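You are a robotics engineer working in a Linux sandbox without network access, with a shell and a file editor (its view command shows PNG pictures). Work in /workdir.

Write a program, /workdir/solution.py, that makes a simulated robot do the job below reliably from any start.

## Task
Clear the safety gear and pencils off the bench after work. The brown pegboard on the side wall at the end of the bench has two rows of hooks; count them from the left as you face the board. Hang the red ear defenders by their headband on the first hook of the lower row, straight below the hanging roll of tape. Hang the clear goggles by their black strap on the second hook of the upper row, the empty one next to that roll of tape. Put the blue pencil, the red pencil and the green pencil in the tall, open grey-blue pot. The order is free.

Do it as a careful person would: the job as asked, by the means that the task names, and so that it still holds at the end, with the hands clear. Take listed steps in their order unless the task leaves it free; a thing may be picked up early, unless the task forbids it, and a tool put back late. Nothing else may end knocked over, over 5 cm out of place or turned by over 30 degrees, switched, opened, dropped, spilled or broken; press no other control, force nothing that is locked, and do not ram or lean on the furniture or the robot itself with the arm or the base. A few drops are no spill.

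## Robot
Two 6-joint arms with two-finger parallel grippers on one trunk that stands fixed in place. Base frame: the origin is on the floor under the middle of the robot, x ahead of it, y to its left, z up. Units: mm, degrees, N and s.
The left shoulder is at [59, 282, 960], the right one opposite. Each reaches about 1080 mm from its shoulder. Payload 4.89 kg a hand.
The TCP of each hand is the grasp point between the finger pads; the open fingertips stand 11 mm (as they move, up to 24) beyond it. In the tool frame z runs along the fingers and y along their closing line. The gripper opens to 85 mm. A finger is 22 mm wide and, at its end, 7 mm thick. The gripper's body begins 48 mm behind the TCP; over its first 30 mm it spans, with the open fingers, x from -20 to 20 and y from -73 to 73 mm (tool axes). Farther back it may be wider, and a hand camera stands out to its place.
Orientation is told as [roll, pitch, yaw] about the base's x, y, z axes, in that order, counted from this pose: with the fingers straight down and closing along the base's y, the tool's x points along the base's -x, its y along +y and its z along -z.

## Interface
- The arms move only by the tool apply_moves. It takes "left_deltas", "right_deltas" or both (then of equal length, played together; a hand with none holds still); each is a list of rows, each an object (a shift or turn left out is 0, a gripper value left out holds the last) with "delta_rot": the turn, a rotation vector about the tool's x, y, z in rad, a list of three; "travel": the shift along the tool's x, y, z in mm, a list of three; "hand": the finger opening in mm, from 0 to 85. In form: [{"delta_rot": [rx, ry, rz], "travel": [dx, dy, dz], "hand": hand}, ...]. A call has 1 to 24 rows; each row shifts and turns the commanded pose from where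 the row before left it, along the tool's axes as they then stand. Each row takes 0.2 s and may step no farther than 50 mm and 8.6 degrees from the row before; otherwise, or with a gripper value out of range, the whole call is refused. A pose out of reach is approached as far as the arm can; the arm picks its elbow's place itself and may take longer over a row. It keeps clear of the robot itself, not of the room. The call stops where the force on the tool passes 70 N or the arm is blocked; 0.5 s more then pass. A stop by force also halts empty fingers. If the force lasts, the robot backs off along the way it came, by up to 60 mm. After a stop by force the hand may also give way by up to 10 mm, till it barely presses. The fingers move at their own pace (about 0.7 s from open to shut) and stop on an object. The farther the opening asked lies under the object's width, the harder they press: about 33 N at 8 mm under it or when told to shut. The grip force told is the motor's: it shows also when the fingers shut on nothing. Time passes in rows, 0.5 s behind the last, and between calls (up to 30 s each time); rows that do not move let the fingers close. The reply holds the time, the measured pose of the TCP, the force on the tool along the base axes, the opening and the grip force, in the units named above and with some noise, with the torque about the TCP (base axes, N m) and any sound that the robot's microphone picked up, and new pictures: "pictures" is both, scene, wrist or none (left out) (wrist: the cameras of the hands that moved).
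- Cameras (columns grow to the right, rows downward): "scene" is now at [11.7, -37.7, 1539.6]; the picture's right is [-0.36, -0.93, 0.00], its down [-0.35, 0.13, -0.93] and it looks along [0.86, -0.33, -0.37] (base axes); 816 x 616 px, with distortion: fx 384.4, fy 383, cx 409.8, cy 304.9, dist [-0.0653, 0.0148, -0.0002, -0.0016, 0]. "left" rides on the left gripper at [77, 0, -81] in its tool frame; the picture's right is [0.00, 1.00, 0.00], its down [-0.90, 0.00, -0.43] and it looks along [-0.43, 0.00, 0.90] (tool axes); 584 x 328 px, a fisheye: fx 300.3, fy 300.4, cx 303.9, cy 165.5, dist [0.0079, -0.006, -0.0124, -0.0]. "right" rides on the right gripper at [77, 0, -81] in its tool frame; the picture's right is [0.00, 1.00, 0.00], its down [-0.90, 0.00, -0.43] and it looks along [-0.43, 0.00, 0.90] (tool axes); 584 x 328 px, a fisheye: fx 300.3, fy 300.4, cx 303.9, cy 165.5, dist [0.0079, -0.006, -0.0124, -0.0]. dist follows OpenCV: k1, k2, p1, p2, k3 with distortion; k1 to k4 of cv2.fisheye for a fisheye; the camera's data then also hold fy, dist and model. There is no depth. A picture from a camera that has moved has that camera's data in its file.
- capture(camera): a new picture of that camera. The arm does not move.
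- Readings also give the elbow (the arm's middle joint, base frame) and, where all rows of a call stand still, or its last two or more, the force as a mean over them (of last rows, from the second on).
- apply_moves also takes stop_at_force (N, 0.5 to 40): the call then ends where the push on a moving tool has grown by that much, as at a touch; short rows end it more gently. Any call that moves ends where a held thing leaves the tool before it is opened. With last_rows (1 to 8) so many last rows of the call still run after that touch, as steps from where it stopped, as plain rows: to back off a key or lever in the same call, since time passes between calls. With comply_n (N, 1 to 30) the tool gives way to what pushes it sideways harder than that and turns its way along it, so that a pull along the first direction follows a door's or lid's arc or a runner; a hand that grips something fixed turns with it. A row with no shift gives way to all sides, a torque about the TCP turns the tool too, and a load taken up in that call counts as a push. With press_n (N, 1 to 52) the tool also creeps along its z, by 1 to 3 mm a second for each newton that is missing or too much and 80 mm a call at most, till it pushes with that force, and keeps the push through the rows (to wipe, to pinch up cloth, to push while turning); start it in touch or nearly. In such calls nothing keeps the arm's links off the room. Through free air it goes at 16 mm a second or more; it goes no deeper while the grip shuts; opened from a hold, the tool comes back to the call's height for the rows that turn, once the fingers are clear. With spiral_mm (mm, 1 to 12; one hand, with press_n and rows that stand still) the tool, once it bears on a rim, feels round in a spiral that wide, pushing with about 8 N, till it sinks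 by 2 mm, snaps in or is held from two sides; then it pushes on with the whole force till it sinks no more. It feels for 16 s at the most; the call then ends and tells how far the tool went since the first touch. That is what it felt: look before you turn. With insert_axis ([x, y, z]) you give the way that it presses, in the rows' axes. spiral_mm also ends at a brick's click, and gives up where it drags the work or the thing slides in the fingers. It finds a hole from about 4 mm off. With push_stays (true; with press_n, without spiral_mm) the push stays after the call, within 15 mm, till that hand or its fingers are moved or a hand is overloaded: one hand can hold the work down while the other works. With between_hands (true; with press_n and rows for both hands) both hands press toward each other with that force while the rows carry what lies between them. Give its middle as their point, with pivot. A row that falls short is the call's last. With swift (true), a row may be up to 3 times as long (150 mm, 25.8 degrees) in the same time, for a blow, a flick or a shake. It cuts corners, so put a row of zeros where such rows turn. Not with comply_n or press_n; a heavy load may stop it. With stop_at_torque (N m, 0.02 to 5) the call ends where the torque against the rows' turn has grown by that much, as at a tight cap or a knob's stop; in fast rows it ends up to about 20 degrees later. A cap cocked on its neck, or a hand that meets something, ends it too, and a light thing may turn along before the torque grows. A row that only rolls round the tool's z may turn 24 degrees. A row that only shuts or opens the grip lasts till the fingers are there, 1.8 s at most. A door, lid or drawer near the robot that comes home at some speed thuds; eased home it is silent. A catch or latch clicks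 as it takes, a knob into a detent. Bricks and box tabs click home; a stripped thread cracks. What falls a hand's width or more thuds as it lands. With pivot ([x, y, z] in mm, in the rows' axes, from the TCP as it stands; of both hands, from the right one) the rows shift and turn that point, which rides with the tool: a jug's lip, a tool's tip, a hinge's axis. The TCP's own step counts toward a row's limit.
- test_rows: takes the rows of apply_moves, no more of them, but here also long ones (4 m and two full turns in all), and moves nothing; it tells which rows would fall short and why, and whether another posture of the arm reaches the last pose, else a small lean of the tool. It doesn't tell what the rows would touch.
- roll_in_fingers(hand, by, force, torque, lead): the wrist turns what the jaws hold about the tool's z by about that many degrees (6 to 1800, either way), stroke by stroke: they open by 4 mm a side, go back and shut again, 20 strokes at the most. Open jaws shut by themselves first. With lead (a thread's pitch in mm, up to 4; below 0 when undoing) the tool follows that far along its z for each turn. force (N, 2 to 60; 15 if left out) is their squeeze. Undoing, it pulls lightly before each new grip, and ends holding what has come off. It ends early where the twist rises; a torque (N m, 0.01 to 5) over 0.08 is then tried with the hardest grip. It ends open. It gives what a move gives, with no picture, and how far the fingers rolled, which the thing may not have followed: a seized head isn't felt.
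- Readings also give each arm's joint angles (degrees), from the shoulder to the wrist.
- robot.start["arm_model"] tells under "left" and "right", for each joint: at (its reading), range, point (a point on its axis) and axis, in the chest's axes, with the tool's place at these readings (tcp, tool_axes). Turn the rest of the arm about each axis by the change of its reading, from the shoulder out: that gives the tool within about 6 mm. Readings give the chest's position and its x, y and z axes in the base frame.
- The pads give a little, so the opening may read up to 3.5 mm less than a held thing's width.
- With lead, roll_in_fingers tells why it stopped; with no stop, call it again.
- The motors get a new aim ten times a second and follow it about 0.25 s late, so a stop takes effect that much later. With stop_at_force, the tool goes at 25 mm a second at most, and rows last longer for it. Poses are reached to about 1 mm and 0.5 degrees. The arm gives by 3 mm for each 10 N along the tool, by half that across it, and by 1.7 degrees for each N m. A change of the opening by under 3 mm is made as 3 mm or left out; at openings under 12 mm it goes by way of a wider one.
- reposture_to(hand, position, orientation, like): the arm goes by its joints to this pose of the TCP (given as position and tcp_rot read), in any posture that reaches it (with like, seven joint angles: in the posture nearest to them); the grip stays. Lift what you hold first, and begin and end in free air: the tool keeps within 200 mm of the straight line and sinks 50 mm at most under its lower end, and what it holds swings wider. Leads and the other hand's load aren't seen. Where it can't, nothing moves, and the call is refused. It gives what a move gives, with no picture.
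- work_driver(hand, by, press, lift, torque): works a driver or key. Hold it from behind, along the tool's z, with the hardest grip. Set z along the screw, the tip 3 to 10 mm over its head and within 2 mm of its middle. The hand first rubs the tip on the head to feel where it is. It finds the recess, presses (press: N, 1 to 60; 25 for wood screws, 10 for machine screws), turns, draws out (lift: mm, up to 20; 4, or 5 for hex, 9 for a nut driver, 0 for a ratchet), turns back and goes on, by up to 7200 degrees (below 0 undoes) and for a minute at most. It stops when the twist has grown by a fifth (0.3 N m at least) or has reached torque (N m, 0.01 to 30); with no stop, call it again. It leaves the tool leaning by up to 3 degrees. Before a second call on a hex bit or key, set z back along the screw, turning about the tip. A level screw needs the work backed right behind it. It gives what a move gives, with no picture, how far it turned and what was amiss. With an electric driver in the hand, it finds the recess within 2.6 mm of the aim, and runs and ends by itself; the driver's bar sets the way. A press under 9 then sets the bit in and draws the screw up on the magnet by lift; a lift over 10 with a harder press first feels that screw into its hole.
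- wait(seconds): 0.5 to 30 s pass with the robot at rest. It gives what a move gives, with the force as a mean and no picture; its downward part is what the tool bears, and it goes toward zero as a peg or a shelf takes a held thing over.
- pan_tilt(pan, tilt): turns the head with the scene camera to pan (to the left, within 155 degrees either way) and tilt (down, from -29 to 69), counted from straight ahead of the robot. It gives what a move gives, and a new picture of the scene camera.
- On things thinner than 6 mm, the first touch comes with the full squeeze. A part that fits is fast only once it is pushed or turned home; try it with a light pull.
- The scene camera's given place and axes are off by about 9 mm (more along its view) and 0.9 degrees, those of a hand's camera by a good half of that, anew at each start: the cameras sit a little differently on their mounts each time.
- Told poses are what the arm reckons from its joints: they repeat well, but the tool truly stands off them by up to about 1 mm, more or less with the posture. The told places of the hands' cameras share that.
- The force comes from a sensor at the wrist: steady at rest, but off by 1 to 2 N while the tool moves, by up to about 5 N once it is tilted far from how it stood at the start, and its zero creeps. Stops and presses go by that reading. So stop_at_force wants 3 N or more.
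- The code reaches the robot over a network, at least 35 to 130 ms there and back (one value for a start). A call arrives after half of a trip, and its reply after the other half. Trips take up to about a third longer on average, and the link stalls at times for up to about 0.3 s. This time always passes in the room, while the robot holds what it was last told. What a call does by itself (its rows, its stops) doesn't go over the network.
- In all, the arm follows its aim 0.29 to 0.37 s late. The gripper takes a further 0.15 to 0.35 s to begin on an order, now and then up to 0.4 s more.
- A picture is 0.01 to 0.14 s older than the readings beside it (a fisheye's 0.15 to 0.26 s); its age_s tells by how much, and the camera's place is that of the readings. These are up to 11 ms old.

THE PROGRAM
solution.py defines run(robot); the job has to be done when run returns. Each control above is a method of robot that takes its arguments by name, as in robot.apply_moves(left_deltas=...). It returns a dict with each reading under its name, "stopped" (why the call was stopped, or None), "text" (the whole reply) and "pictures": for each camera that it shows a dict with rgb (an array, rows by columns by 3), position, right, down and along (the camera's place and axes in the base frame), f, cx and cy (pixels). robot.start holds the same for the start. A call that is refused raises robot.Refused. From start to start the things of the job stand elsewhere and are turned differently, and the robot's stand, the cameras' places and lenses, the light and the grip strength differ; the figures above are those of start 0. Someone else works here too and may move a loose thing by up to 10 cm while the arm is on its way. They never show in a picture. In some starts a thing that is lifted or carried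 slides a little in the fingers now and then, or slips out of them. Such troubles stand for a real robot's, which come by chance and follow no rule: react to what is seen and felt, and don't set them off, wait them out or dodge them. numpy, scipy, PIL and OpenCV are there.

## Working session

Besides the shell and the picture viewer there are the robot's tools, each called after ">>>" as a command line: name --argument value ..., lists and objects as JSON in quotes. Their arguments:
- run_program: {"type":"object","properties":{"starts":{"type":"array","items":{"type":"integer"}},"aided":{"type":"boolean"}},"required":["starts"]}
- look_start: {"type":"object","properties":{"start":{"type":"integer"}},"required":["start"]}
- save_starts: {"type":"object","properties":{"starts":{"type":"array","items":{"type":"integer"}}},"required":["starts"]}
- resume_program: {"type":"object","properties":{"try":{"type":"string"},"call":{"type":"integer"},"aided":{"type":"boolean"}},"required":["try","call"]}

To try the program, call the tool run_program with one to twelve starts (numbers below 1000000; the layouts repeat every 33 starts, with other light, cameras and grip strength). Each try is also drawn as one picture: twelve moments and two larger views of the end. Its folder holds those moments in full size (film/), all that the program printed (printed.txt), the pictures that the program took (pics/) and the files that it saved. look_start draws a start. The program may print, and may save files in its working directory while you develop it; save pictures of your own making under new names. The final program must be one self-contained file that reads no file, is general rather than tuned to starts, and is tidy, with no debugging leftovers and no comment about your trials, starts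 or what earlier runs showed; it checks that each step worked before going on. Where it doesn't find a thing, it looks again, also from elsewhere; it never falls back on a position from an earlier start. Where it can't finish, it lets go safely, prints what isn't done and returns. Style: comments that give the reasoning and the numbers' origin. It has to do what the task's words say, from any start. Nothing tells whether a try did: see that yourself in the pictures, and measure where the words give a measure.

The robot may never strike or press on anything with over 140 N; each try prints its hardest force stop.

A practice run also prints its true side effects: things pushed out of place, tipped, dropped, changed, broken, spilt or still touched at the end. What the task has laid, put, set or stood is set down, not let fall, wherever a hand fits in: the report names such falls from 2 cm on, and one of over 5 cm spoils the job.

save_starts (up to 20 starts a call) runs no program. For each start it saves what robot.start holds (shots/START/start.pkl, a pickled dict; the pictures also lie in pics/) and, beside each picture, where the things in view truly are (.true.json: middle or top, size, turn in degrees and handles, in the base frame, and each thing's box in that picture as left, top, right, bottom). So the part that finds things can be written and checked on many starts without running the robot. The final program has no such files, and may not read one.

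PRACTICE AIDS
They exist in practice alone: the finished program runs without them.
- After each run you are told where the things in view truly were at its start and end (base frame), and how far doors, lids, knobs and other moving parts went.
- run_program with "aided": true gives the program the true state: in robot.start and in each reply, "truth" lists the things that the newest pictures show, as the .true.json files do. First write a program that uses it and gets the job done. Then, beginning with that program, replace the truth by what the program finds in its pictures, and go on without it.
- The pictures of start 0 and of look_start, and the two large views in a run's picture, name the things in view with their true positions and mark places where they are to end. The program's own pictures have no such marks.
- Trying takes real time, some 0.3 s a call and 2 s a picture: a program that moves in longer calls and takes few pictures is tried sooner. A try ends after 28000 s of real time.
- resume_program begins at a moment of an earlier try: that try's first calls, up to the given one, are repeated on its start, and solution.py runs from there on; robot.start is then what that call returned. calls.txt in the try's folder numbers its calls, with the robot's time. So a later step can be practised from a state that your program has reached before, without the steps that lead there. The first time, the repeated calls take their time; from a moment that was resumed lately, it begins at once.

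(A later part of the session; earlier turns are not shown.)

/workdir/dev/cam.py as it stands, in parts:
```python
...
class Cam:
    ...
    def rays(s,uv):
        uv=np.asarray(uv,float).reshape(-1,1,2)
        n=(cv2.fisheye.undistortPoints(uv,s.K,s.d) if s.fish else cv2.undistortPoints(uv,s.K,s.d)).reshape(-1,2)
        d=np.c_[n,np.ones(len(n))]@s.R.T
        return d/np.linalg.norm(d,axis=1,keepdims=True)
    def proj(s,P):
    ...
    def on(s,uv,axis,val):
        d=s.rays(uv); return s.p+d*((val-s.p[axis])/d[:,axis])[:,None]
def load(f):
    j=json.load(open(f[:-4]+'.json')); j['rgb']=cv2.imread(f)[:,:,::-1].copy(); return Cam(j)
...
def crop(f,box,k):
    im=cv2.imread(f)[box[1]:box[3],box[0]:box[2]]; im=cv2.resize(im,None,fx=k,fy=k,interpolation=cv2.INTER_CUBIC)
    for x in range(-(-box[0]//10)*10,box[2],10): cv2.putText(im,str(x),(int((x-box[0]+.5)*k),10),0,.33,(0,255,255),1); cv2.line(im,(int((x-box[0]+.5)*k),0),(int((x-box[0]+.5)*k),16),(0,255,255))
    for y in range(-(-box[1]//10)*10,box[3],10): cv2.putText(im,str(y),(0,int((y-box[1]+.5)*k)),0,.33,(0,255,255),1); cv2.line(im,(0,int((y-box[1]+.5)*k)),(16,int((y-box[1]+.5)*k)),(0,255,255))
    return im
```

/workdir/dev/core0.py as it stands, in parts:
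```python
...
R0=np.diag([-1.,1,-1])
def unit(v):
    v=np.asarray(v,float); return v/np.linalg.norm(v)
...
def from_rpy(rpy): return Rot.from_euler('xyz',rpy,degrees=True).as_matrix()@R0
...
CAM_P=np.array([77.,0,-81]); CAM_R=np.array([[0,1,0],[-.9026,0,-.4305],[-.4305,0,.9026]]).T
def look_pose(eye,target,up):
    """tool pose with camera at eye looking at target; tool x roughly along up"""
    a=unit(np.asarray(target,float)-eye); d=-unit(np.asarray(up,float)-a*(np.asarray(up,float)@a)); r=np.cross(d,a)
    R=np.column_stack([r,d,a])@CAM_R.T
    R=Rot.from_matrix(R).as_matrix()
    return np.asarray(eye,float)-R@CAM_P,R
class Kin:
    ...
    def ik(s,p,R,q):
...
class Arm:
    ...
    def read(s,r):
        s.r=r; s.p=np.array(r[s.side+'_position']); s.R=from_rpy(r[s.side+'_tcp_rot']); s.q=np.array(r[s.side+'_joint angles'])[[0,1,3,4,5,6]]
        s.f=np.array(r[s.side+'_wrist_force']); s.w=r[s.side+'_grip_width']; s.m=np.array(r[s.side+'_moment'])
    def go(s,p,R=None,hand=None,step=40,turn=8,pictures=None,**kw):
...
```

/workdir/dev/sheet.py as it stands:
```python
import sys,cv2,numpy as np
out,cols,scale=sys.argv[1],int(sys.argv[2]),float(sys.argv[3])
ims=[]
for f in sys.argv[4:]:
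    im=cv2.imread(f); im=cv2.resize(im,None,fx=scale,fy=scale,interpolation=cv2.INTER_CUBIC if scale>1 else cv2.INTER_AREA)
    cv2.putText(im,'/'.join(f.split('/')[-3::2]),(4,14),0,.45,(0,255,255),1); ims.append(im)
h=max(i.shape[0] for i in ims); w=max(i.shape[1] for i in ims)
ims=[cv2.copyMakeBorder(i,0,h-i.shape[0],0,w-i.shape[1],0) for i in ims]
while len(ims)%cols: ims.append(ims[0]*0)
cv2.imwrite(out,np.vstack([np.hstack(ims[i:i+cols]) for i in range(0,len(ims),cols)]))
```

View /workdir/pics/a.png

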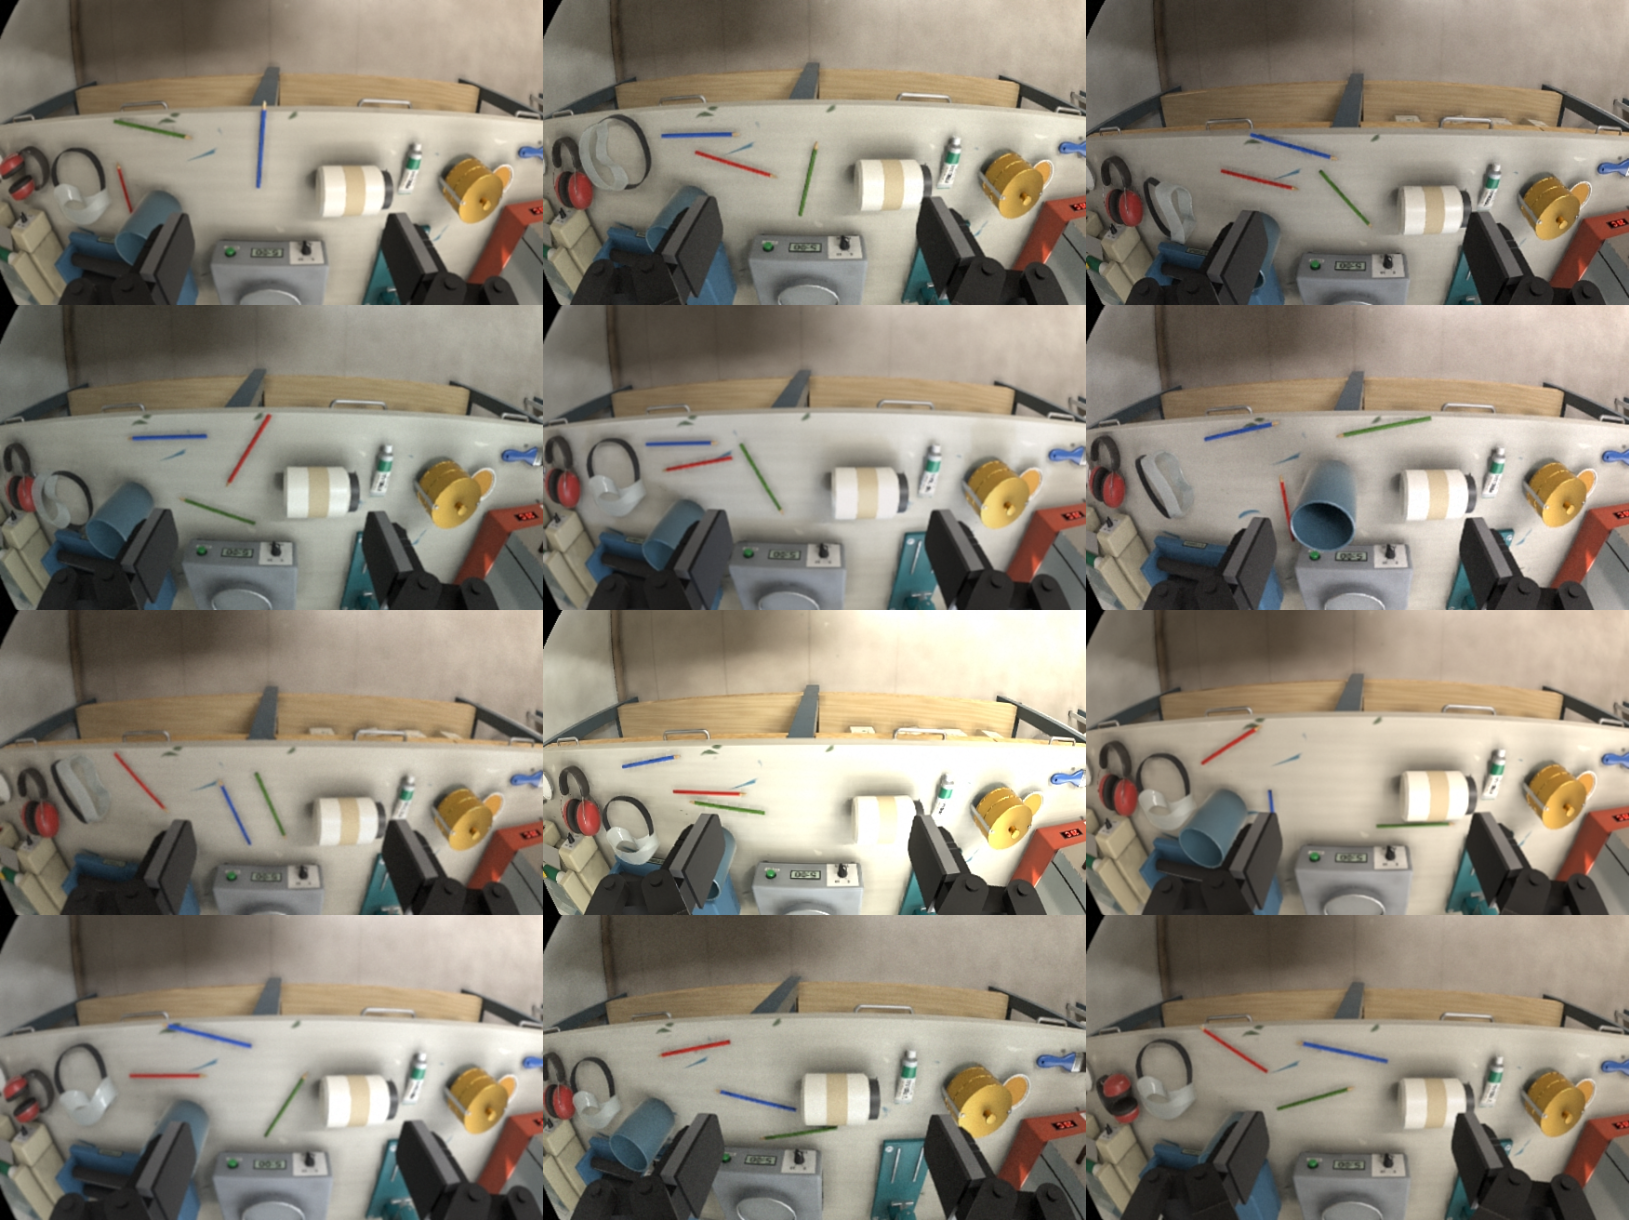

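```bash
cd /workdir && python3 - <<'E'
import sys,glob; sys.path.insert(0,'/workdir/dev')
from cam import *
fs=sorted(glob.glob('runs/004_start0/pics/*right.png'))
m=np.mean([cv2.imread(f) for f in fs],0).astype(np.uint8); m=(255*(m/255)**.7).astype(np.uint8)
cv2.imwrite('pics/m.png',m)
a=crop('pics/m.png',(110,195,230,328),5); b=crop('pics/m.png',(360,195,480,328),5)
from core0 import *
c=Cam(dict(rgb=m,position=CAM_P,right=CAM_R[:,0],down=CAM_R[:,1],along=CAM_R[:,2],f=300.3,fy=300.4,cx=303.9,cy=165.5,dist=[0.0079, -0.006, -0.0124, -0.0],model='fisheye'))
for im,x0,sg in((a,110,-1),(b,360,1)):
    P=[(11,49.6,-26),(11,49.6,11),(11,42.6,11),(-11,42.6,11),(-11,42.6,-26)]
    uv=c.proj(np.array(P)*[1,sg,1]); print(uv.round(1))
    cv2.polylines(im,[((uv-[x0,195]+.5)*5).astype(np.int32)],False,(0,0,255))
cv2.imwrite('pics/a.png',np.hstack([a,b]))
E
```

```text
[[141.9 282.8]
 [179.1 215.7]
 [195.2 216.5]
 [205.2 257.8]
 [180.6 327. ]]
[[465.9 282.8]
 [428.7 215.7]
 [412.6 216.5]
 [402.6 257.8]
 [427.2 327. ]]
```

View /workdir/pics/a.png

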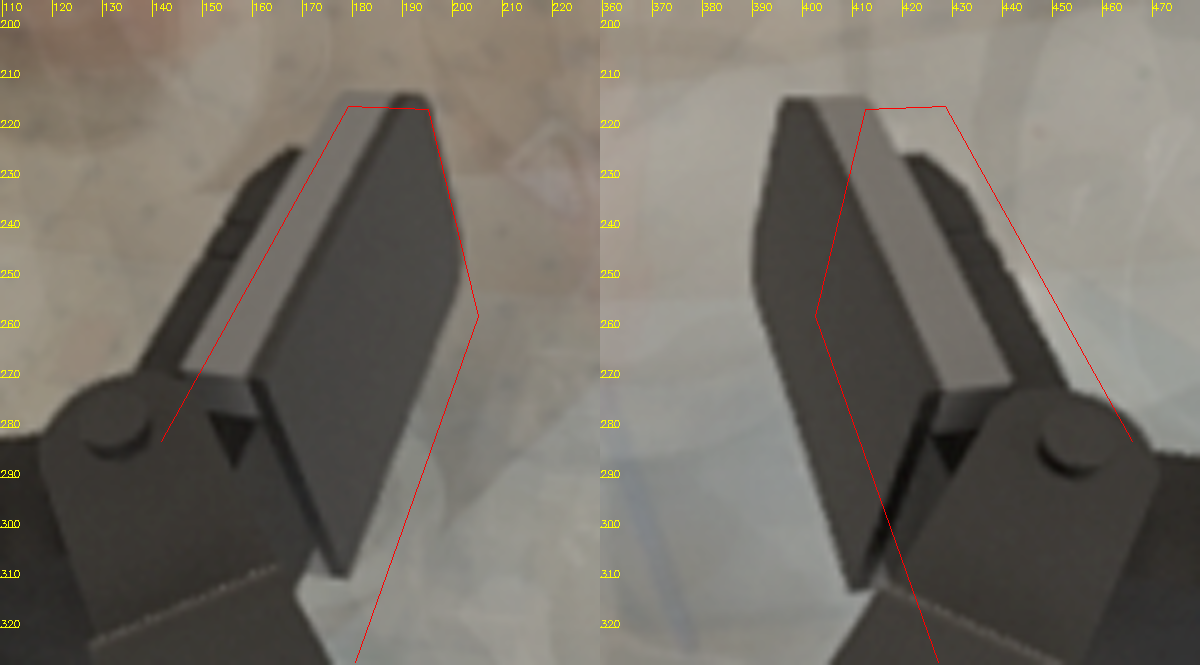

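```bash
cd /workdir && cat > dev/ba.py <<'E'
import sys,glob,copy; sys.path.insert(0,'/workdir/dev')
from cam import *
from core0 import *
from scipy.optimize import least_squares
def corrected(c,x):
    c=copy.copy(c); c.p=c.p+c.R@x[:3]; c.R=c.R@Rot.from_rotvec(np.radians(x[3:6])).as_matrix(); return c
def ba(fs):
    cams=[load(f) for f in fs]; sift=cv2.SIFT_create(contrastThreshold=.015); F=[]
    mask=np.full((656,1168),255,np.uint8); mask[400:,:440]=0; mask[400:,740:]=0
    for c in cams:
        k,d=sift.detectAndCompute(cv2.resize(cv2.cvtColor(c.rgb,cv2.COLOR_RGB2GRAY),None,fx=2,fy=2,interpolation=cv2.INTER_CUBIC),mask)
        F.append(((np.array([p.pt for p in k])-.5)/2,d))
    M=[]
    for i in range(len(cams)):
        for j in range(i):
            if np.linalg.norm(cams[i].p-cams[j].p)<30: continue
            m=[a for a,b in cv2.BFMatcher().knnMatch(F[i][1],F[j][1],k=2) if a.distance<.7*b.distance]
            if len(m)>3: M.append((i,j,cams[i].rays(F[i][0][[a.queryIdx for a in m]])@cams[i].R,cams[j].rays(F[j][0][[a.trainIdx for a in m]])@cams[j].R))
    def res(x):
        C=[corrected(c,x) for c in cams]; r=[]
        for i,j,a,b in M:
            a=a@C[i].R.T; b=b@C[j].R.T; t=unit(C[i].p-C[j].p)
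            r.append(300*(np.cross(a,b)@t)/np.sqrt((np.cross(a,t)**2).sum(1)+(np.cross(b,t)**2).sum(1)))
        return np.concatenate(r+[x/[30,30,30,3,3,3]])
    x=np.zeros(6)
    for sc in (3,1,.4): x=least_squares(res,x,loss='cauchy',f_scale=sc).x
    r=res(x); print('n',len(r),'inl',(abs(r)<1).sum(),'med',np.median(abs(r)),'before',np.median(abs(res(x*0))),x.round(2))
    return x
if __name__=='__main__':
    d='runs/004_start0/pics/'
    x=ba([d+f'{n:03d}_right.png' for n in (0,2,4,7,9,14,16)])
    m=cv2.imread('pics/m.png')
    c=corrected(Cam(dict(rgb=m,position=CAM_P,right=CAM_R[:,0],down=CAM_R[:,1],along=CAM_R[:,2],f=300.3,fy=300.4,cx=303.9,cy=165.5,dist=[0.0079, -0.006, -0.0124, -0.0],model='fisheye')),x)
    for nm,uv,ax,v in [('tipL',[(196,218),(202,243)],1,-42.6),('tipR',[(395.5,218),(389.7,243)],1,42.6),('farL',[(200,256),(179.5,309)],1,-42.6),('farR',[(391.5,257),(409.5,312)],1,42.6),
        ('topL',[(178.5,213.5),(194,214),(145.5,269)],0,11),('topR',[(413,214.5),(397,214.7),(442,271)],0,11),('backL',[(156,235),(137,268)],0,6.5),('backR',[(434,236),(453,271)],0,6.5),
        ('knL',[(136,269.5),(126,272),(119,279)],0,13.5),('knR',[(453,273),(463,276),(470,284)],0,13.5)]:
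        print(nm,c.on(uv,ax,v).round(1).tolist())
E
python3 dev/ba.py; python3 - <<'E'
import sys,pickle; sys.path.insert(0,'/workdir/dev')
from core0 import *
for side in ('left','right'):
  o=[]
  for s in range(33):
    st=pickle.load(open(f'/workdir/shots/{s}/start.pkl','rb')); R=from_rpy(st[side+'_tcp_rot']); p=st['pictures'][side]
    o.append(np.r_[R.T@(p['position']-st[side+'_position']),R.T@p['along']])
  print(side,np.mean(o,0).round(3),np.std(o,0).round(3))
E
```

```text
n 412 inl 104 med 13.68353562878665 before 14.7075273445569 [  3.65  -2.69 -10.42  -0.8   -0.07  -0.17]
tipL [[9.8, -42.6, 9.8], [-4.4, -42.6, 9.8]]
tipR [[9.5, 42.6, 11.0], [-5.1, 42.6, 11.7]]
farL [[-7.3, -42.6, 4.2], [-6.8, -42.6, -26.4]]
farR [[-8.2, 42.6, 5.6], [-7.4, 42.6, -25.9]]
topL [[11.0, -51.0, 10.8], [11.0, -43.7, 11.0], [11.0, -51.8, -23.8]]
topR [[11.0, 50.4, 11.1], [11.0, 43.1, 11.4], [11.0, 51.1, -23.1]]
backL [[6.5, -59.2, 0.4], [6.5, -59.1, -19.9]]
backR [[6.5, 58.0, 1.3], [6.5, 58.4, -19.7]]
knL [[13.5, -53.5, -27.0], [13.5, -56.8, -28.8], [13.5, -58.0, -32.5]]
knR [[13.5, 53.1, -26.9], [13.5, 56.3, -28.9], [13.5, 57.3, -32.8]]
left [ 76.849  -0.126 -81.965  -0.43    0.      0.903] [0.492 0.545 0.201 0.001 0.001 0.   ]
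right [ 7.6885e+01  1.0000e-02 -8.0369e+01 -4.3100e-01  0.0000e+00  9.0300e-01] [0.388 0.324 0.26  0.001 0.001 0.   ]
```

```bash
cd /workdir && cat dev/core0.py > solution.py && cat >> solution.py <<'E'

def run(robot):
    A=Arm(robot,'right'); L=Arm(robot,'left')
    def shot(A):
        r=robot.apply_moves(**{A.side+'_deltas':[{},{}]},pictures='wrist'); A.read(r); return r
    def look(A,eye,d,up):
        eye=np.array(eye,float)
        p,R=look_pose(eye,eye+d,up)
        q=A.kin.ik(p,R,A.q); print('ik',None if q is None else np.round(q),np.round(p))
        A.go(p,R); return shot(A)
    d=np.array([np.sin(.35),0,-np.cos(.35)])
    for x,y in((620,-450),(680,-340),(620,-230),(670,-120)): r=look(A,(x,y,1220),d,(-1,0,0))
    print(r['text']); print(r.keys())
    r=robot.test_rows(right_deltas=[{'travel':[-100,0,0]},{'travel':[-300,0,0]},{'delta_rot':[0,0,3.]}]); print(r)
    look(A,(700,-370,1110),np.array([.1,0,-1]),(-1,0,0))
    look(A,(740,-520,1060),np.array([0,1,-1.2]),(0,-1,0))
    look(A,(720,-200,1080),np.array([0,-1,-1.2]),(0,1,0))
    look(A,(760,-320,1060),np.array([0,1,-1.2]),(0,-1,0))
    look(A,(590,-150,1030),np.array([1.3,0,-1]),(-1,0,0))
    look(A,(540,-370,1020),np.array([1.3,0,-1]),(-1,0,0))
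    A.go((500,-350,1200),R0)
    d=np.array([np.cos(1.),-np.sin(1.),0])
    for e in ((400,-380,1450),(470,-400,1520),(540,-400,1450),(560,-590,1420),(620,-590,1480),(680,-590,1400),(500,-590,1600),(440,-590,1660),(380,-590,1600)): look(A,e,d,(0,0,-1))
    A.go((450,-450,1300),A.R)
    A.go((400,-450,1050),R0)
    robot.pan_tilt(pan=-50,tilt=0)
    d=np.array([np.sin(.35),0,-np.cos(.35)])
    for x,y in((620,400),(680,290),(620,180),(680,70),(600,-40)): r=look(L,(x,y,1220),d,(-1,0,0))
E
```

```text
(no output)
```

>>> run_program --starts '[0]'

```text
start 0: the program ran to its end; ended at 88 s after 53 calls; force stops 0; side effects: none; picture: runs/005_start0/film.png
truly, at the start (base frame, mm): ear defenders middle [750.0, -370.0, 891.0], turned 90.0 degrees; safety goggles middle [809.0, -153.0, 887.0], turned 88.0 degrees; top second tool board hook top [551.0, -778.0, 1656.0], turned -180.0 degrees; worn pencil middle [702.0, 79.0, 854.0], turned -70.0 degrees; blue brush pot middle [846.0, 50.0, 920.0], turned 164.0 degrees; worn pencil middle [699.0, 232.0, 854.0], turned 151.0 degrees; worn pencil middle [817.0, 230.0, 854.0], turned 100.0 degrees; porcelain mill jar middle [750.0, 404.0, 895.0], turned 90.0 degrees
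truly, at the end (base frame, mm): ear defenders middle [750.0, -370.0, 891.0], turned 90.0 degrees; bottom left tool board hook top [728.0, -778.0, 1453.0], turned -180.0 degrees; safety goggles middle [809.0, -153.0, 887.0], turned 88.0 degrees; top second tool board hook top [551.0, -778.0, 1656.0], turned -180.0 degrees; worn pencil middle [702.0, 79.0, 854.0], turned -70.0 degrees; blue brush pot middle [846.0, 50.0, 920.0], turned 164.0 degrees; worn pencil middle [699.0, 232.0, 854.0], turned 151.0 degrees; worn pencil middle [817.0, 230.0, 854.0], turned 100.0 degrees; jar mill speed dial middle [916.0, 2.0, 935.0], turned to 0.0 degrees (shut 0.0, open 120.0); sieve shaker start button middle [890.0, 170.0, 905.0], slid to -0.0 (shut 0.0, open 4.0); catch dish middle [718.0, -570.0, 860.0], turned 90.0 degrees; front jar roller middle [982.0, -167.0, 915.0], turned to 0.0 degrees (shut 0.0, open 360.0); jar mill middle [1018.0, -130.0, 915.0], turned -90.0 degrees; pigment sample drawer middle [827.0, -39.0, 730.0], slid to 0.0 (shut 0.0, open 335.0)
truly, parts that move: three roll mill gap dial turns from 0 (shut) to 60 (open) degrees: 0 at the start, 0 to 0 on the way, 0 at the end; feed roller of the mill turns from 0 (shut) to 360 (open) degrees: 0 at the start, 0 to 0 on the way, 0 at the end; three roll mill run switch turns from -7 (shut) to 7 (open) degrees: -7 at the start, -7 to -7 on the way, -7 at the end; roller guard turns from 0 (shut) to 95 (open) degrees: -0 at the start, -0 to -0 on the way, -0 at the end; middle roller of the mill turns from 0 (shut) to 360 (open) degrees: -0 at the start, -0 to -0 on the way, -0 at the end; apron roller of the mill turns from 0 (shut) to 360 (open) degrees: 0 at the start, 0 to 0 on the way, 0 at the end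; front jar roller turns from 0 (shut) to 360 (open) degrees: 0 at the start, 0 to 0 on the way, 0 at the end; jar mill speed dial turns from 0 (shut) to 120 (open) degrees: 0 at the start, 0 to 0 on the way, 0 at the end
-0.3  0.7] w 85.2
right t 41.4 err [-0.5 -0.8  0.1] 0.35 q [-8.7 -8.7 89.6 81.1 89.7 -9. ] f [-0.2  0.1 -0.1] w 85.2
ik [  0. -20.  87. 115. 139.  34.] [ 457. -469. 1485.]
right t 44.4 err [0.7 0.6 1.1] 0.47 q [  0.2 -19.9  86.2 114.2 139.7  34.4] f [-2.8  0.3 -1. ] w 85.2
ik [ -3.  -8.  67. 110. 137.  31.] [ 527. -489. 1555.]
right t 46.9 err [ 0.7 -0.6 -0.6] 0.25 q [ -3.4  -7.9  67.4 110.8 136.8  30.2] f [-4.  -0.2 -1.4] w 85.2
ik [ -3.  -3.  74. 122. 137.  31.] [ 597. -489. 1485.]
right t 49.3 err [ 0.1 -0.4  0.5] 0.25 q [ -2.7  -2.8  74.  122.  137.4  30.9] f [-3.7  0.1 -1.4] w 85.2
ik [-27.  -1.  78. 138. 117.  14.] [ 617. -679. 1455.]
right t 52.2 err [-0.7  0.4  0.1] 0.23 q [-27.3  -0.9  78.1 138.4 116.7  13.8] f [-3.   0.6 -1.3] w 85.2
ik [-24.  10.  56. 127. 120.  16.] [ 677. -679. 1515.]
right t 54.9 err [-0.  -0.1  0.3] 0.22 q [-23.9  10.5  56.2 126.8 119.9  16. ] f [-3.5  0.  -1.3] w 85.2
ik [-21.  16.  62. 137. 122.  17.] [ 737. -679. 1435.]
right t 57.4 err [ 0.5  0.2 -0. ] 0.22 q [-21.3  15.8  61.8 136.9 122.2  17.5] f [-3.5  0.5 -1.6] w 85.2
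ik [-32.   4.  43. 109. 113.  12.] [ 557. -679. 1635.]
right t 60.6 err [-1.2 -0.3 -0.7] 0.31 q [-31.8   3.4  44.2 109.9 112.5  11.5] f [-2.7  0.4 -1.3] w 85.2
ik [-37.   5.  29.  97. 108.   9.] [ 497. -679. 1695.]
right t 63.3 err [0.2 0.2 0.3] 0.14 q [-37.4   5.2  28.3  96.5 107.9   8.9] f [-2.6  0.4 -1.1] w 85.2
ik [-46. -12.  58. 110. 100.   5.] [ 437. -679. 1635.]
right t 65.8 err [ 0.1 -0.1 -0.3] 0.1 q [-46.  -12.3  58.1 109.9 100.1   4.9] f [-3.1  0.5 -1.2] w 85.2
right t 69.8 err [ 0.9 -0.6  0.4] 0.3 q [  4.  -24.9 116.8 137.4 142.4  38. ] f [-3.1  0.4 -0.7] w 85.2
right t 72.8 err [-0.2  1.1  0.1] 0.17 q [-28.1 -24.2 122.3  97.9  89.9 -28. ] f [-0.2  0.4  0.4] w 85.2
ik [-10.  20.  66.  81.  91. -10.] [ 689.  400. 1132.]
left t 76.1 err [-0.5  0.3 -0.7] 0.33 q [-10.2  20.4  66.1  80.9  90.8 -10.2] f [-0.4  0.1  0. ] w 85.2
ik [-0. 32. 49. 76. 90. -0.] [ 749.  290. 1132.]
left t 78.9 err [-0.4 -0.8  0.2] 0.11 q [-0.2 31.9 49.  75.4 90.1 -0.3] f [ 0.1 -0.1  0.1] w 85.2
ik [ 9. 27. 57. 78. 89.  9.] [ 689.  180. 1132.]
left t 81.6 err [0.7 0.1 0. ] 0.11 q [ 9.1 27.  56.6 78.3 89.3  9. ] f [ 0.   0.2 -0.1] w 85.2
ik [16. 48. 22. 64. 88. 16.] [ 749.   70. 1132.]
left t 84.3 err [-0.2 -0.5  0.1] 0.11 q [16.5 47.9 21.6 64.3 88.5 16.4] f [-0.1 -0.1  0. ] w 85.2
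ik [26. 44. 29. 68. 88. 26.] [ 669.  -40. 1132.]
left t 86.9 err [-0.4 -0.2  0.1] 0.11 q [26.2 44.2 28.4 67.7 87.7 26.1] f [0.  0.2 0. ] w 85.2
```

```bash
cd /workdir && sed -n 9,32p runs/005_start0/printed.txt | cut -c1-900; ls runs/005_start0/pics/*.png | xargs -n1 basename | tr '\n' ' '; python3 - <<'E'
import sys,glob; sys.path.insert(0,'/workdir/dev')
from ba import *
fs=sorted(glob.glob('runs/005_start0/pics/*right.png'))
x=ba(fs[:11])
m=cv2.imread('pics/m.png')
c=corrected(Cam(dict(rgb=m,position=CAM_P+[0,0,.6],right=CAM_R[:,0],down=CAM_R[:,1],along=CAM_R[:,2],f=300.3,fy=300.4,cx=303.9,cy=165.5,dist=[0.0079, -0.006, -0.0124, -0.0],model='fisheye')),x)
for nm,uv,ax,v in [('tipL',[(196,218),(202,243)],1,-42.6),('tipR',[(395.5,218),(389.7,243)],1,42.6),('farL',[(200,256),(179.5,309)],1,-42.6),('farR',[(391.5,257),(409.5,312)],1,42.6),
        ('topL',[(178.5,213.5),(194,214),(145.5,269)],0,11),('topR',[(413,214.5),(397,214.7),(442,271)],0,11),('backL',[(156,235),(137,268)],0,6.5),('backR',[(434,236),(453,271)],0,6.5),
        ('knL',[(136,269.5),(126,272),(119,279)],0,13.5),('knR',[(453,273),(463,276),(470,284)],0,13.5)]:
        print(nm,c.on(uv,ax,v).round(1).tolist())
ba(sorted(glob.glob('runs/005_start0/pics/*left.png')))
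E
python3 dev/sheet.py pics/a.png 3 .93 $(ls runs/005_start0/pics/*right.png | sed -n 6,20p)
```

```text
clock: 11.3
left_position: [512.9, 282.0, 1229.6]
left_tcp_rot: [0.0, 0.0, 0.0]
left_wrist_force: [-0.1, -0.1, -0.1]
left_mean force: [-0.09, -0.12, -0.16]
left_moment: [0.01, -0.02, 0.01]
left_grip_width: 85.2
left_finger_force: 0.1
left_joint angles: [0.5, -3.8, 0.0, 80.9, 77.1, 90.0, 0.5]
left_elbow: [32.0, 413.2, 1383.9]
right_position: [739.0, -120.3, 1132.2]
right_tcp_rot: [0.0, 5.4, -0.1]
right_wrist_force: [-0.7, -0.8, 0.3]
right_mean force: [-0.79, -0.75, 0.43]
right_moment: [0.11, -0.11, -0.02]
right_grip_width: 85.2
right_finger_force: 0.1
right_joint angles: [13.0, 39.7, 0.0, 36.2, 70.6, 88.8, 13.0]
right_elbow: [323.1, -352.0, 1286.9]
right joints allow a turn about the tool's z of: [160.0, -180.0]
chest position: [0.0, -0.1, 959.9]
chest axes: [[1.0, 0.0, 0.0], [0.0, 1.0, 0.0], [0.0, 0.0, 1.0]]
head pan, tilt: [-21.1, 22.0]
dict_keys(['stopped', 'text', 'clock', 'left_position', 'left_tcp_rot', 'left_wrist_force', 'left_mean force', 'left_moment', 'left_grip_width', 'left_finger_force', 'left_joint angles', 'left_elbow', 'right_position', 'right_tcp_rot', 'right_wrist_force', 'right_mean force', 'right_moment', 'right_grip_width', 'right_finger_force', 'right_joint angles', 'right_elbow', "right joints allow a turn about the tool's z of", 'chest position', 'chest axes', 'head pan, tilt', 'pictures'])
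000_left.png 000_right.png 000_scene.png 002_right.png 004_right.png 007_right.png 009_right.png 013_right.png 016_right.png 019_right.png 022_right.png 024_right.png 027_right.png 031_right.png 034_right.png 036_right.png 039_right.png 041_right.png 044_right.png 046_right.png 049_right.png 051_right.png 055_scene.png 057_left.png 059_left.png 062_left.png 064_left.png 067_left.png n 1063 inl 305 med 14.973590105773434 before 15.309994049191403 [ 4.67  0.76 -9.13 -0.2  -0.11 -0.05]
tipL [[5.8, -42.6, 12.8], [-8.5, -42.6, 12.8]]
tipR [[8.5, 42.6, 9.7], [-5.9, 42.6, 10.6]]
farL [[-11.5, -42.6, 7.2], [-11.4, -42.6, -24.0]]
farR [[-9.0, 42.6, 4.7], [-8.6, 42.6, -26.1]]
topL [[11.0, -48.2, 8.3], [11.0, -41.1, 8.5], [11.0, -48.7, -25.4]]
topR [[11.0, 49.5, 8.3], [11.0, 42.5, 8.6], [11.0, 49.9, -25.0]]
backL [[6.5, -56.2, -1.5], [6.5, -55.9, -21.4]]
backR [[6.5, 56.8, -1.0], [6.5, 57.1, -21.4]]
knL [[13.5, -50.2, -28.5], [13.5, -53.4, -30.4], [13.5, -54.5, -33.9]]
knR [[13.5, 51.8, -28.7], [13.5, 54.8, -30.6], [13.5, 55.8, -34.4]]
n 604 inl 381 med 0.47259995697407065 before 0.7232808278406604 [-0.59  9.24 10.6   0.22  0.07  0.33]
```

View /workdir/pics/a.png

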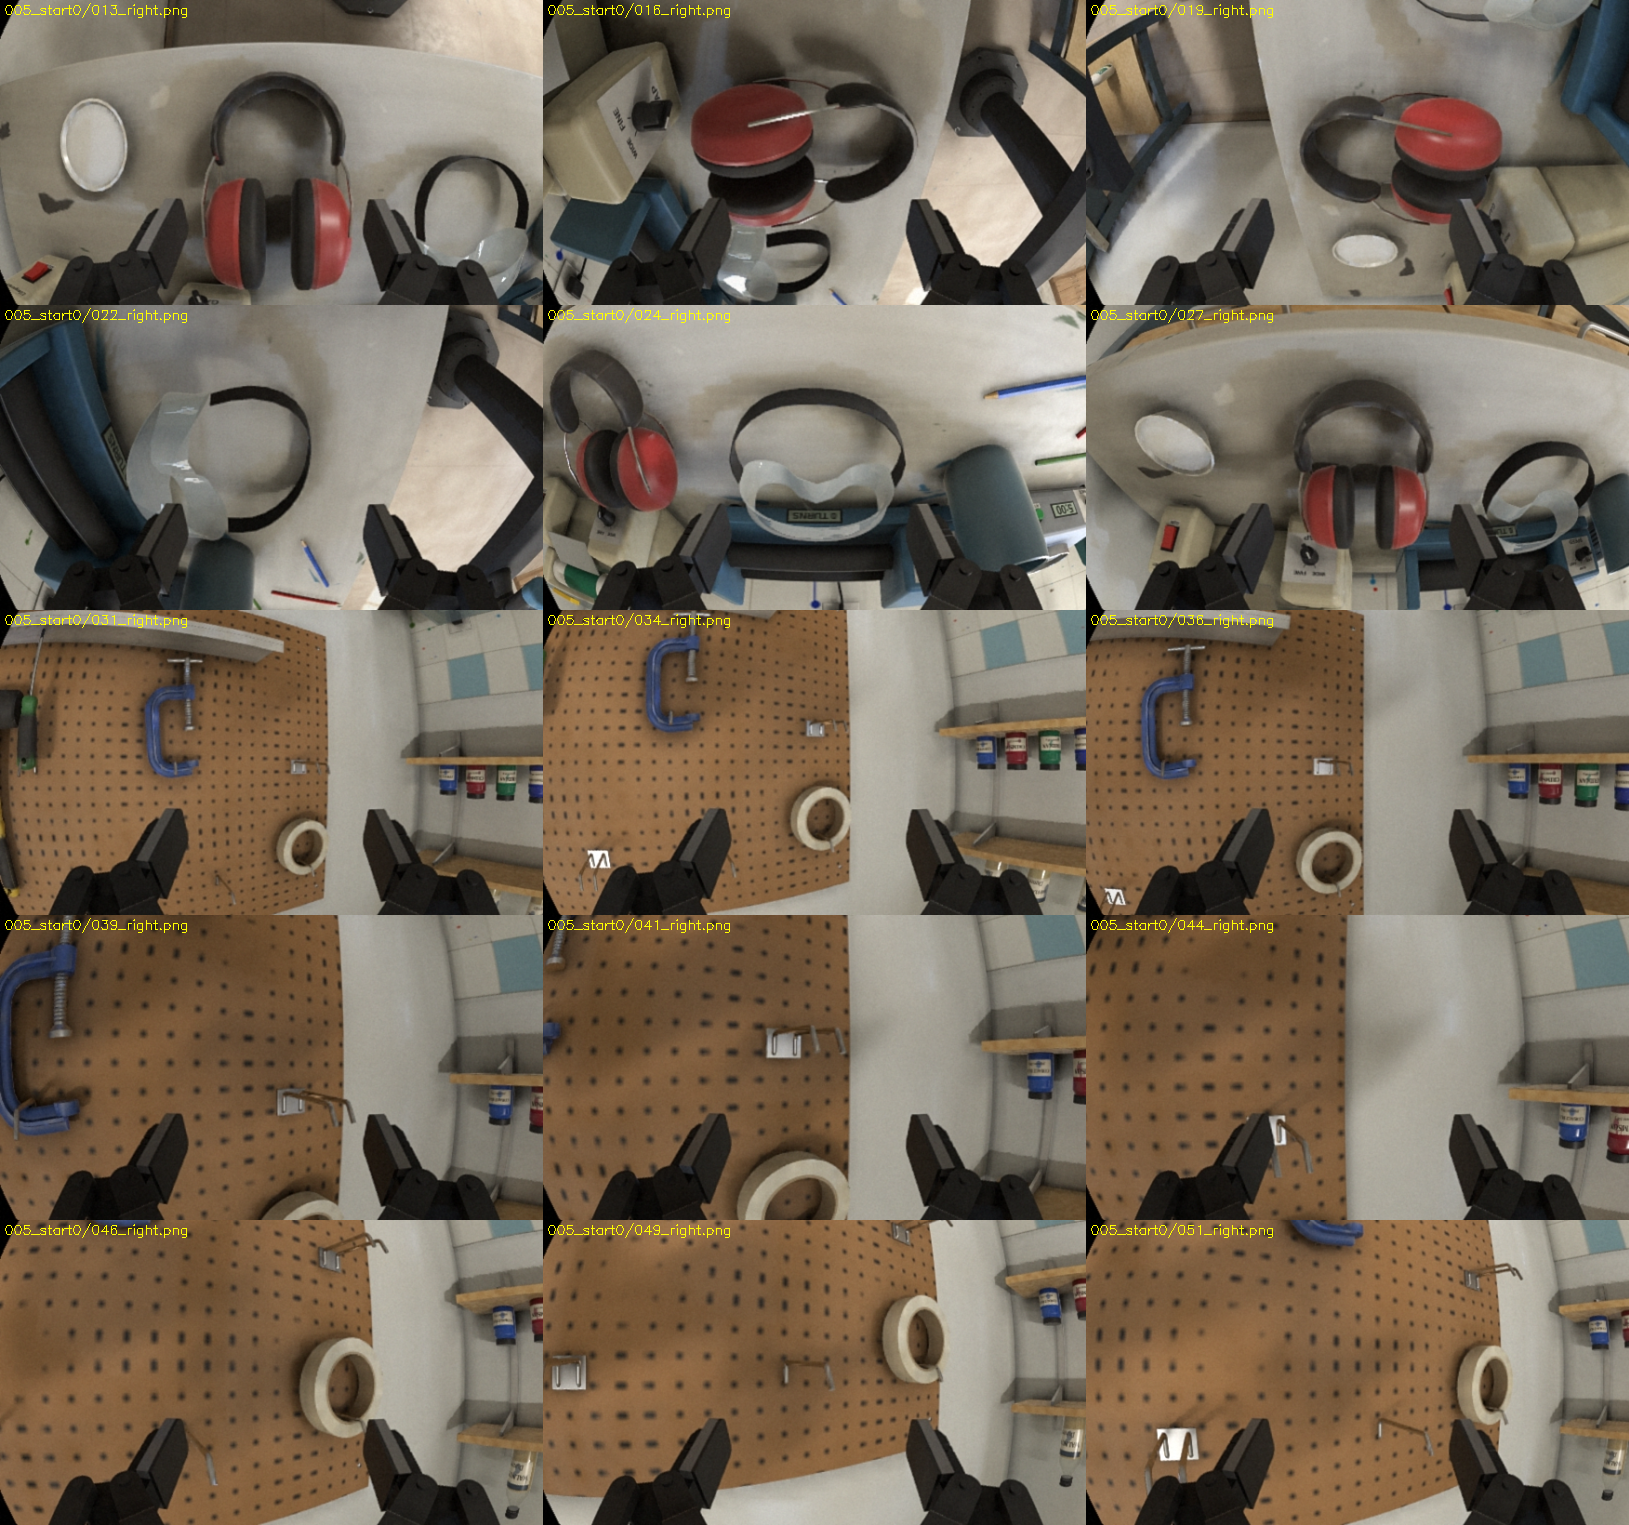

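```bash
cd /workdir && grep -n "row" runs/005_start0/printed.txt | cut -c1-1200 | head -3; cat > dev/fing.py <<'E'
import sys,glob,copy,pickle,json; sys.path.insert(0,'/workdir/dev')
from cam import *
from core0 import *
from ba import corrected
from scipy.optimize import minimize
from scipy.ndimage import map_coordinates
EDGES=np.array([[(8,42.6,11.3),(-6,42.6,11.3)],[(-10.2,42.6,4),(-10.2,42.6,-23)],[(6.5,57,-2),(6.5,57,-19)],[(11,46,10),(11,43,10)],[(13.5,52,-28),(13.5,55,-30)]])
def outline(E):
    t=np.linspace(0,1,6)[:,None,None]; P=(E[:,0]*(1-t)+E[:,1]*t).reshape(-1,3); T=np.tile(E[:,1]-E[:,0],(6,1))
    return np.vstack([P,P*[1,-1,1]]),np.vstack([T,T*[1,-1,1]])
def calib(c,p,R,E=EDGES):
    g=np.log(c.rgb.mean(2)+10.).astype(np.float32)
    P,T=outline(E); W=P@R.T+p; uv=c.proj(W); t=c.proj(W+.01*T@R.T)-uv; t/=np.linalg.norm(t,axis=1,keepdims=True)
    n=np.c_[t[:,1],-t[:,0]]; mid=c.proj((np.c_[0*P[:,0],np.sign(P[:,1])*45,0*P[:,0]-12])@R.T+p)
    n*=np.sign(((uv-mid)*n).sum(1))[:,None]
    def score(uv,im,d): 
        f=lambda q:map_coordinates(im,[q[...,1],q[...,0]],order=1,mode='nearest')
        return np.tanh(2*(f(uv+d*n)-f(uv-d*n))).mean(-1)
    G=np.stack(np.meshgrid(np.arange(-12,12.1,1.),np.arange(-12,12.1,1.),np.arange(-18,18.1,2.)),-1).reshape(-1,3)
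    s=score(c.proj(W[None]-(G@c.R.T)[:,None]),cv2.GaussianBlur(g,(0,0),1.5),2.5); x=np.r_[G[s.argmax()],0]
    im=cv2.GaussianBlur(g,(0,0),.8); full=lambda x:np.r_[x[:3],0,0,x[3]]
    r=minimize(lambda x:-score(corrected(c,full(x)).proj(W),im,1.),x,method='Nelder-Mead',options=dict(initial_simplex=x+np.vstack([np.zeros(4),np.diag([.7,.7,1.5,.5])]),xatol=.02))
    return full(r.x),-r.fun
if __name__=='__main__':
    X={}
    for side in ('left','right'):
        for s in range(33):
            st=pickle.load(open(f'shots/{s}/start.pkl','rb')); c=Cam(st['pictures'][side])
            X[side,s]=calib(c,np.array(st[side+'_position']),from_rpy(st[side+'_tcp_rot']))
        A=np.array([X[side,s][0] for s in range(33)]); print(side,A.mean(0).round(2),A.std(0).round(2),np.round([X[side,s][1] for s in range(33)],2), A[0].round(1))
    pickle.dump(X,open('dev/X.pkl','wb'))
    # check: lateral offset of red/blue pencils
    rows=[]
    for s in range(33):
        st=pickle.load(open(f'shots/{s}/start.pkl','rb')); c0=Cam(st['pictures']['left'])
        for t in json.load(open(f'shots/{s}/pics/000_left.true.json'))['things']:
            if t['name']!='worn pencil': continue
            d=np.array([np.cos(np.radians(t['yaw'])),np.sin(np.radians(t['yaw'])),0]); n=np.array([-d[1],d[0],0]); o=[]
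            for c in (c0,corrected(c0,X['left',s][0])):
                off=np.arange(-20,20.1,.5); uv=c.proj(np.array(t['centre'])+np.linspace(-30,30,13)[:,None,None]*d+off[None,:,None]*n).astype(np.float32)
                im=cv2.remap(c.rgb,uv[...,0],uv[...,1],1).astype(float); sat=((im.max(2)-im.min(2))/(im.max(2)+1)).mean(0)
                w=np.clip(sat-.6*sat.max(),0,1); o.append((w*off).sum()/w.sum())
            rows.append(o+[n[0],n[1]])
    rows=np.array(rows); print('rms raw, cal',np.sqrt((rows[:,:2]**2).mean(0)),np.percentile(abs(rows[:,:2]),[50,90,100],axis=0)); print('bias',np.linalg.lstsq(rows[:,2:],rows[:,:2],rcond=None)[0])
E
python3 dev/fing.py
```

```text
33:{'stopped': None, 'text': 'right hand would fall short: row 1, 2, 3 (row 1: joint 3 at its end (1 is at the shoulder); short by 44.0 mm and 0.0 degrees; no clear posture reaches the last pose from here)', 'right hand would fall short': 'row 1, 2, 3 (row 1: joint 3 at its end (1 is at the shoulder); short by 44.0 mm and 0.0 degrees; no clear posture reaches the last pose from here)', 'pictures': {}}
left [-0.22 -0.94  1.6   0.    0.   -0.17] [3.9  2.56 5.99 0.   0.   0.28] [0.8  0.64 0.54 0.77 0.66 0.68 0.8  0.63 0.61 0.65 0.82 0.72 0.56 0.66
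 0.65 0.79 0.66 0.6  0.68 0.65 0.59 0.79 0.6  0.68 0.53 0.66 0.71 0.66
 0.51 0.74 0.66 0.71 0.54] [-4.9  3.7  0.1  0.   0.   0.1]
right [ 1.04 -1.33 -2.72  0.    0.   -0.  ] [3.45 2.91 7.24 0.   0.   0.43] [0.49 0.46 0.48 0.45 0.3  0.48 0.36 0.4  0.59 0.49 0.43 0.55 0.47 0.53
 0.52 0.55 0.51 0.49 0.58 0.52 0.36 0.53 0.49 0.33 0.58 0.54 0.33 0.47
 0.4  0.41 0.56 0.47 0.52] [  4.3   0.2 -10.1   0.    0.   -0.1]
rms raw, cal [4.70371485 3.61174877] [[ 3.67499113  2.32048301]
 [ 7.62716302  6.2241855 ]
 [12.72358796  9.09350544]]
bias [[-2.62948638 -2.68285208]
 [-1.3391515  -0.68060193]]
```

```bash
cd /workdir && cat > dev/shape.py <<'E'
import sys,glob; sys.path.insert(0,'/workdir/dev')
from ba import *
from scipy.optimize import minimize
x=np.array([4.5,.5,-9.6,-.2,-.1,-.05])
def dark(c):
    v=cv2.GaussianBlur(c.rgb.max(2).astype(np.float32),(0,0),.6); bg=cv2.morphologyEx(v,cv2.MORPH_CLOSE,cv2.getStructuringElement(cv2.MORPH_ELLIPSE,(51,51)))
    return np.clip((.75-v/bg)/.3,0,1)
def band(m,c0,yaw):
    apex,h,tilt,A,B,th,t,w=m
    a=np.array([np.cos(yaw),np.sin(yaw),0]); n=np.array([0,0,1.]); s=np.cross(a,n); tl=np.radians(tilt)
    a2=a*np.cos(tl)-n*np.sin(tl); n2=np.cross(s,a2); o=np.r_[c0,850+h]+a*apex
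    f=np.radians(np.linspace(-th,th,25))[:,None]; C=o+B*(np.cos(f)-1)*a2+A*np.sin(f)*s
    r=np.cos(f)/B*a2+np.sin(f)/A*s; r/=np.linalg.norm(r,axis=1,keepdims=True)
    return np.stack([C+i*t/2*r+j*w/2*n2 for i,j in((1,.7),(0,1),(-1,.7),(-1,-.7),(0,-1),(1,-.7))],1)
def render(c,V,K=3):
    uv=(c.proj(V)+.5)*K-.5; im=np.zeros((328*K,584*K),np.uint8)
    for i in range(len(uv)-1): cv2.fillConvexPoly(im,cv2.convexHull(np.round(uv[i:i+2].reshape(-1,2)*16).astype(np.int32)),255,cv2.LINE_8,4)
    return cv2.resize(im,(584,328),interpolation=cv2.INTER_AREA)/255
out=[]
for nm,ids,c0,yaw,m0 in(('ear',(2,4,13,16,19,27),(750,-370),180,[88,19,14,55,55,100,11,34]),('gog',(7,9,22,24,19),(809,-153),178,[78,38,0,80,70,100,2,20])):
    C=[corrected(load(f'runs/005_start0/pics/{i:03d}_right.png'),x) for i in ids]; D=[dark(c) for c in C]
    if nm=='gog': C=C[:4]
    f=lambda m:-sum((render(c,band(m[:8],np.array(c0)+[0,m[8]],np.radians(yaw)))*(d-.5)).sum() for c,d in zip(C,D))
    m=np.r_[m0,0.]
    for k in range(3): m=minimize(f,m,method='Nelder-Mead',options=dict(initial_simplex=m+np.vstack([np.zeros(9),np.diag([3,3,3,3,3,5,1,3,2])]),maxfev=500)).x
    print(nm,'apex,h,tilt,A,B,th,t,w,dy',m.round(1),f(m))
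    for c in C[-4:]:
        V=band(m[:8],np.array(c0)+[0,m[8]],np.radians(yaw)); M=render(c,V); im=cv2.resize(c.rgb[:,:,::-1],None,fx=2,fy=2,interpolation=cv2.INTER_CUBIC)
        cs,_=cv2.findContours((cv2.resize(M,None,fx=2,fy=2)>.5).astype(np.uint8),0,1); cv2.drawContours(im,cs,-1,(0,255,0),1)
        u,v=(c.proj(V).reshape(-1,2).mean(0)*2).astype(int); im=cv2.copyMakeBorder(im,200,200,200,200,0); out.append(im[v+20:v+380,u:u+400])
cv2.imwrite('pics/a.png',np.vstack([np.hstack(out[:4]),np.hstack(out[4:])]))
E
time python3 dev/shape.py
```

```text
ear apex,h,tilt,A,B,th,t,w,dy [ 85.    8.2  19.2  53.7  54.2 107.8   6.5  37.7  -2.7] -6867.392876386759
gog apex,h,tilt,A,B,th,t,w,dy [ 76.6   5.5  21.8  80.7  62.4 109.7   5.2  18.3  -2.4] -2705.329264418284
real	0m14.374s
user	0m18.142s
sys	0m1.995s
```

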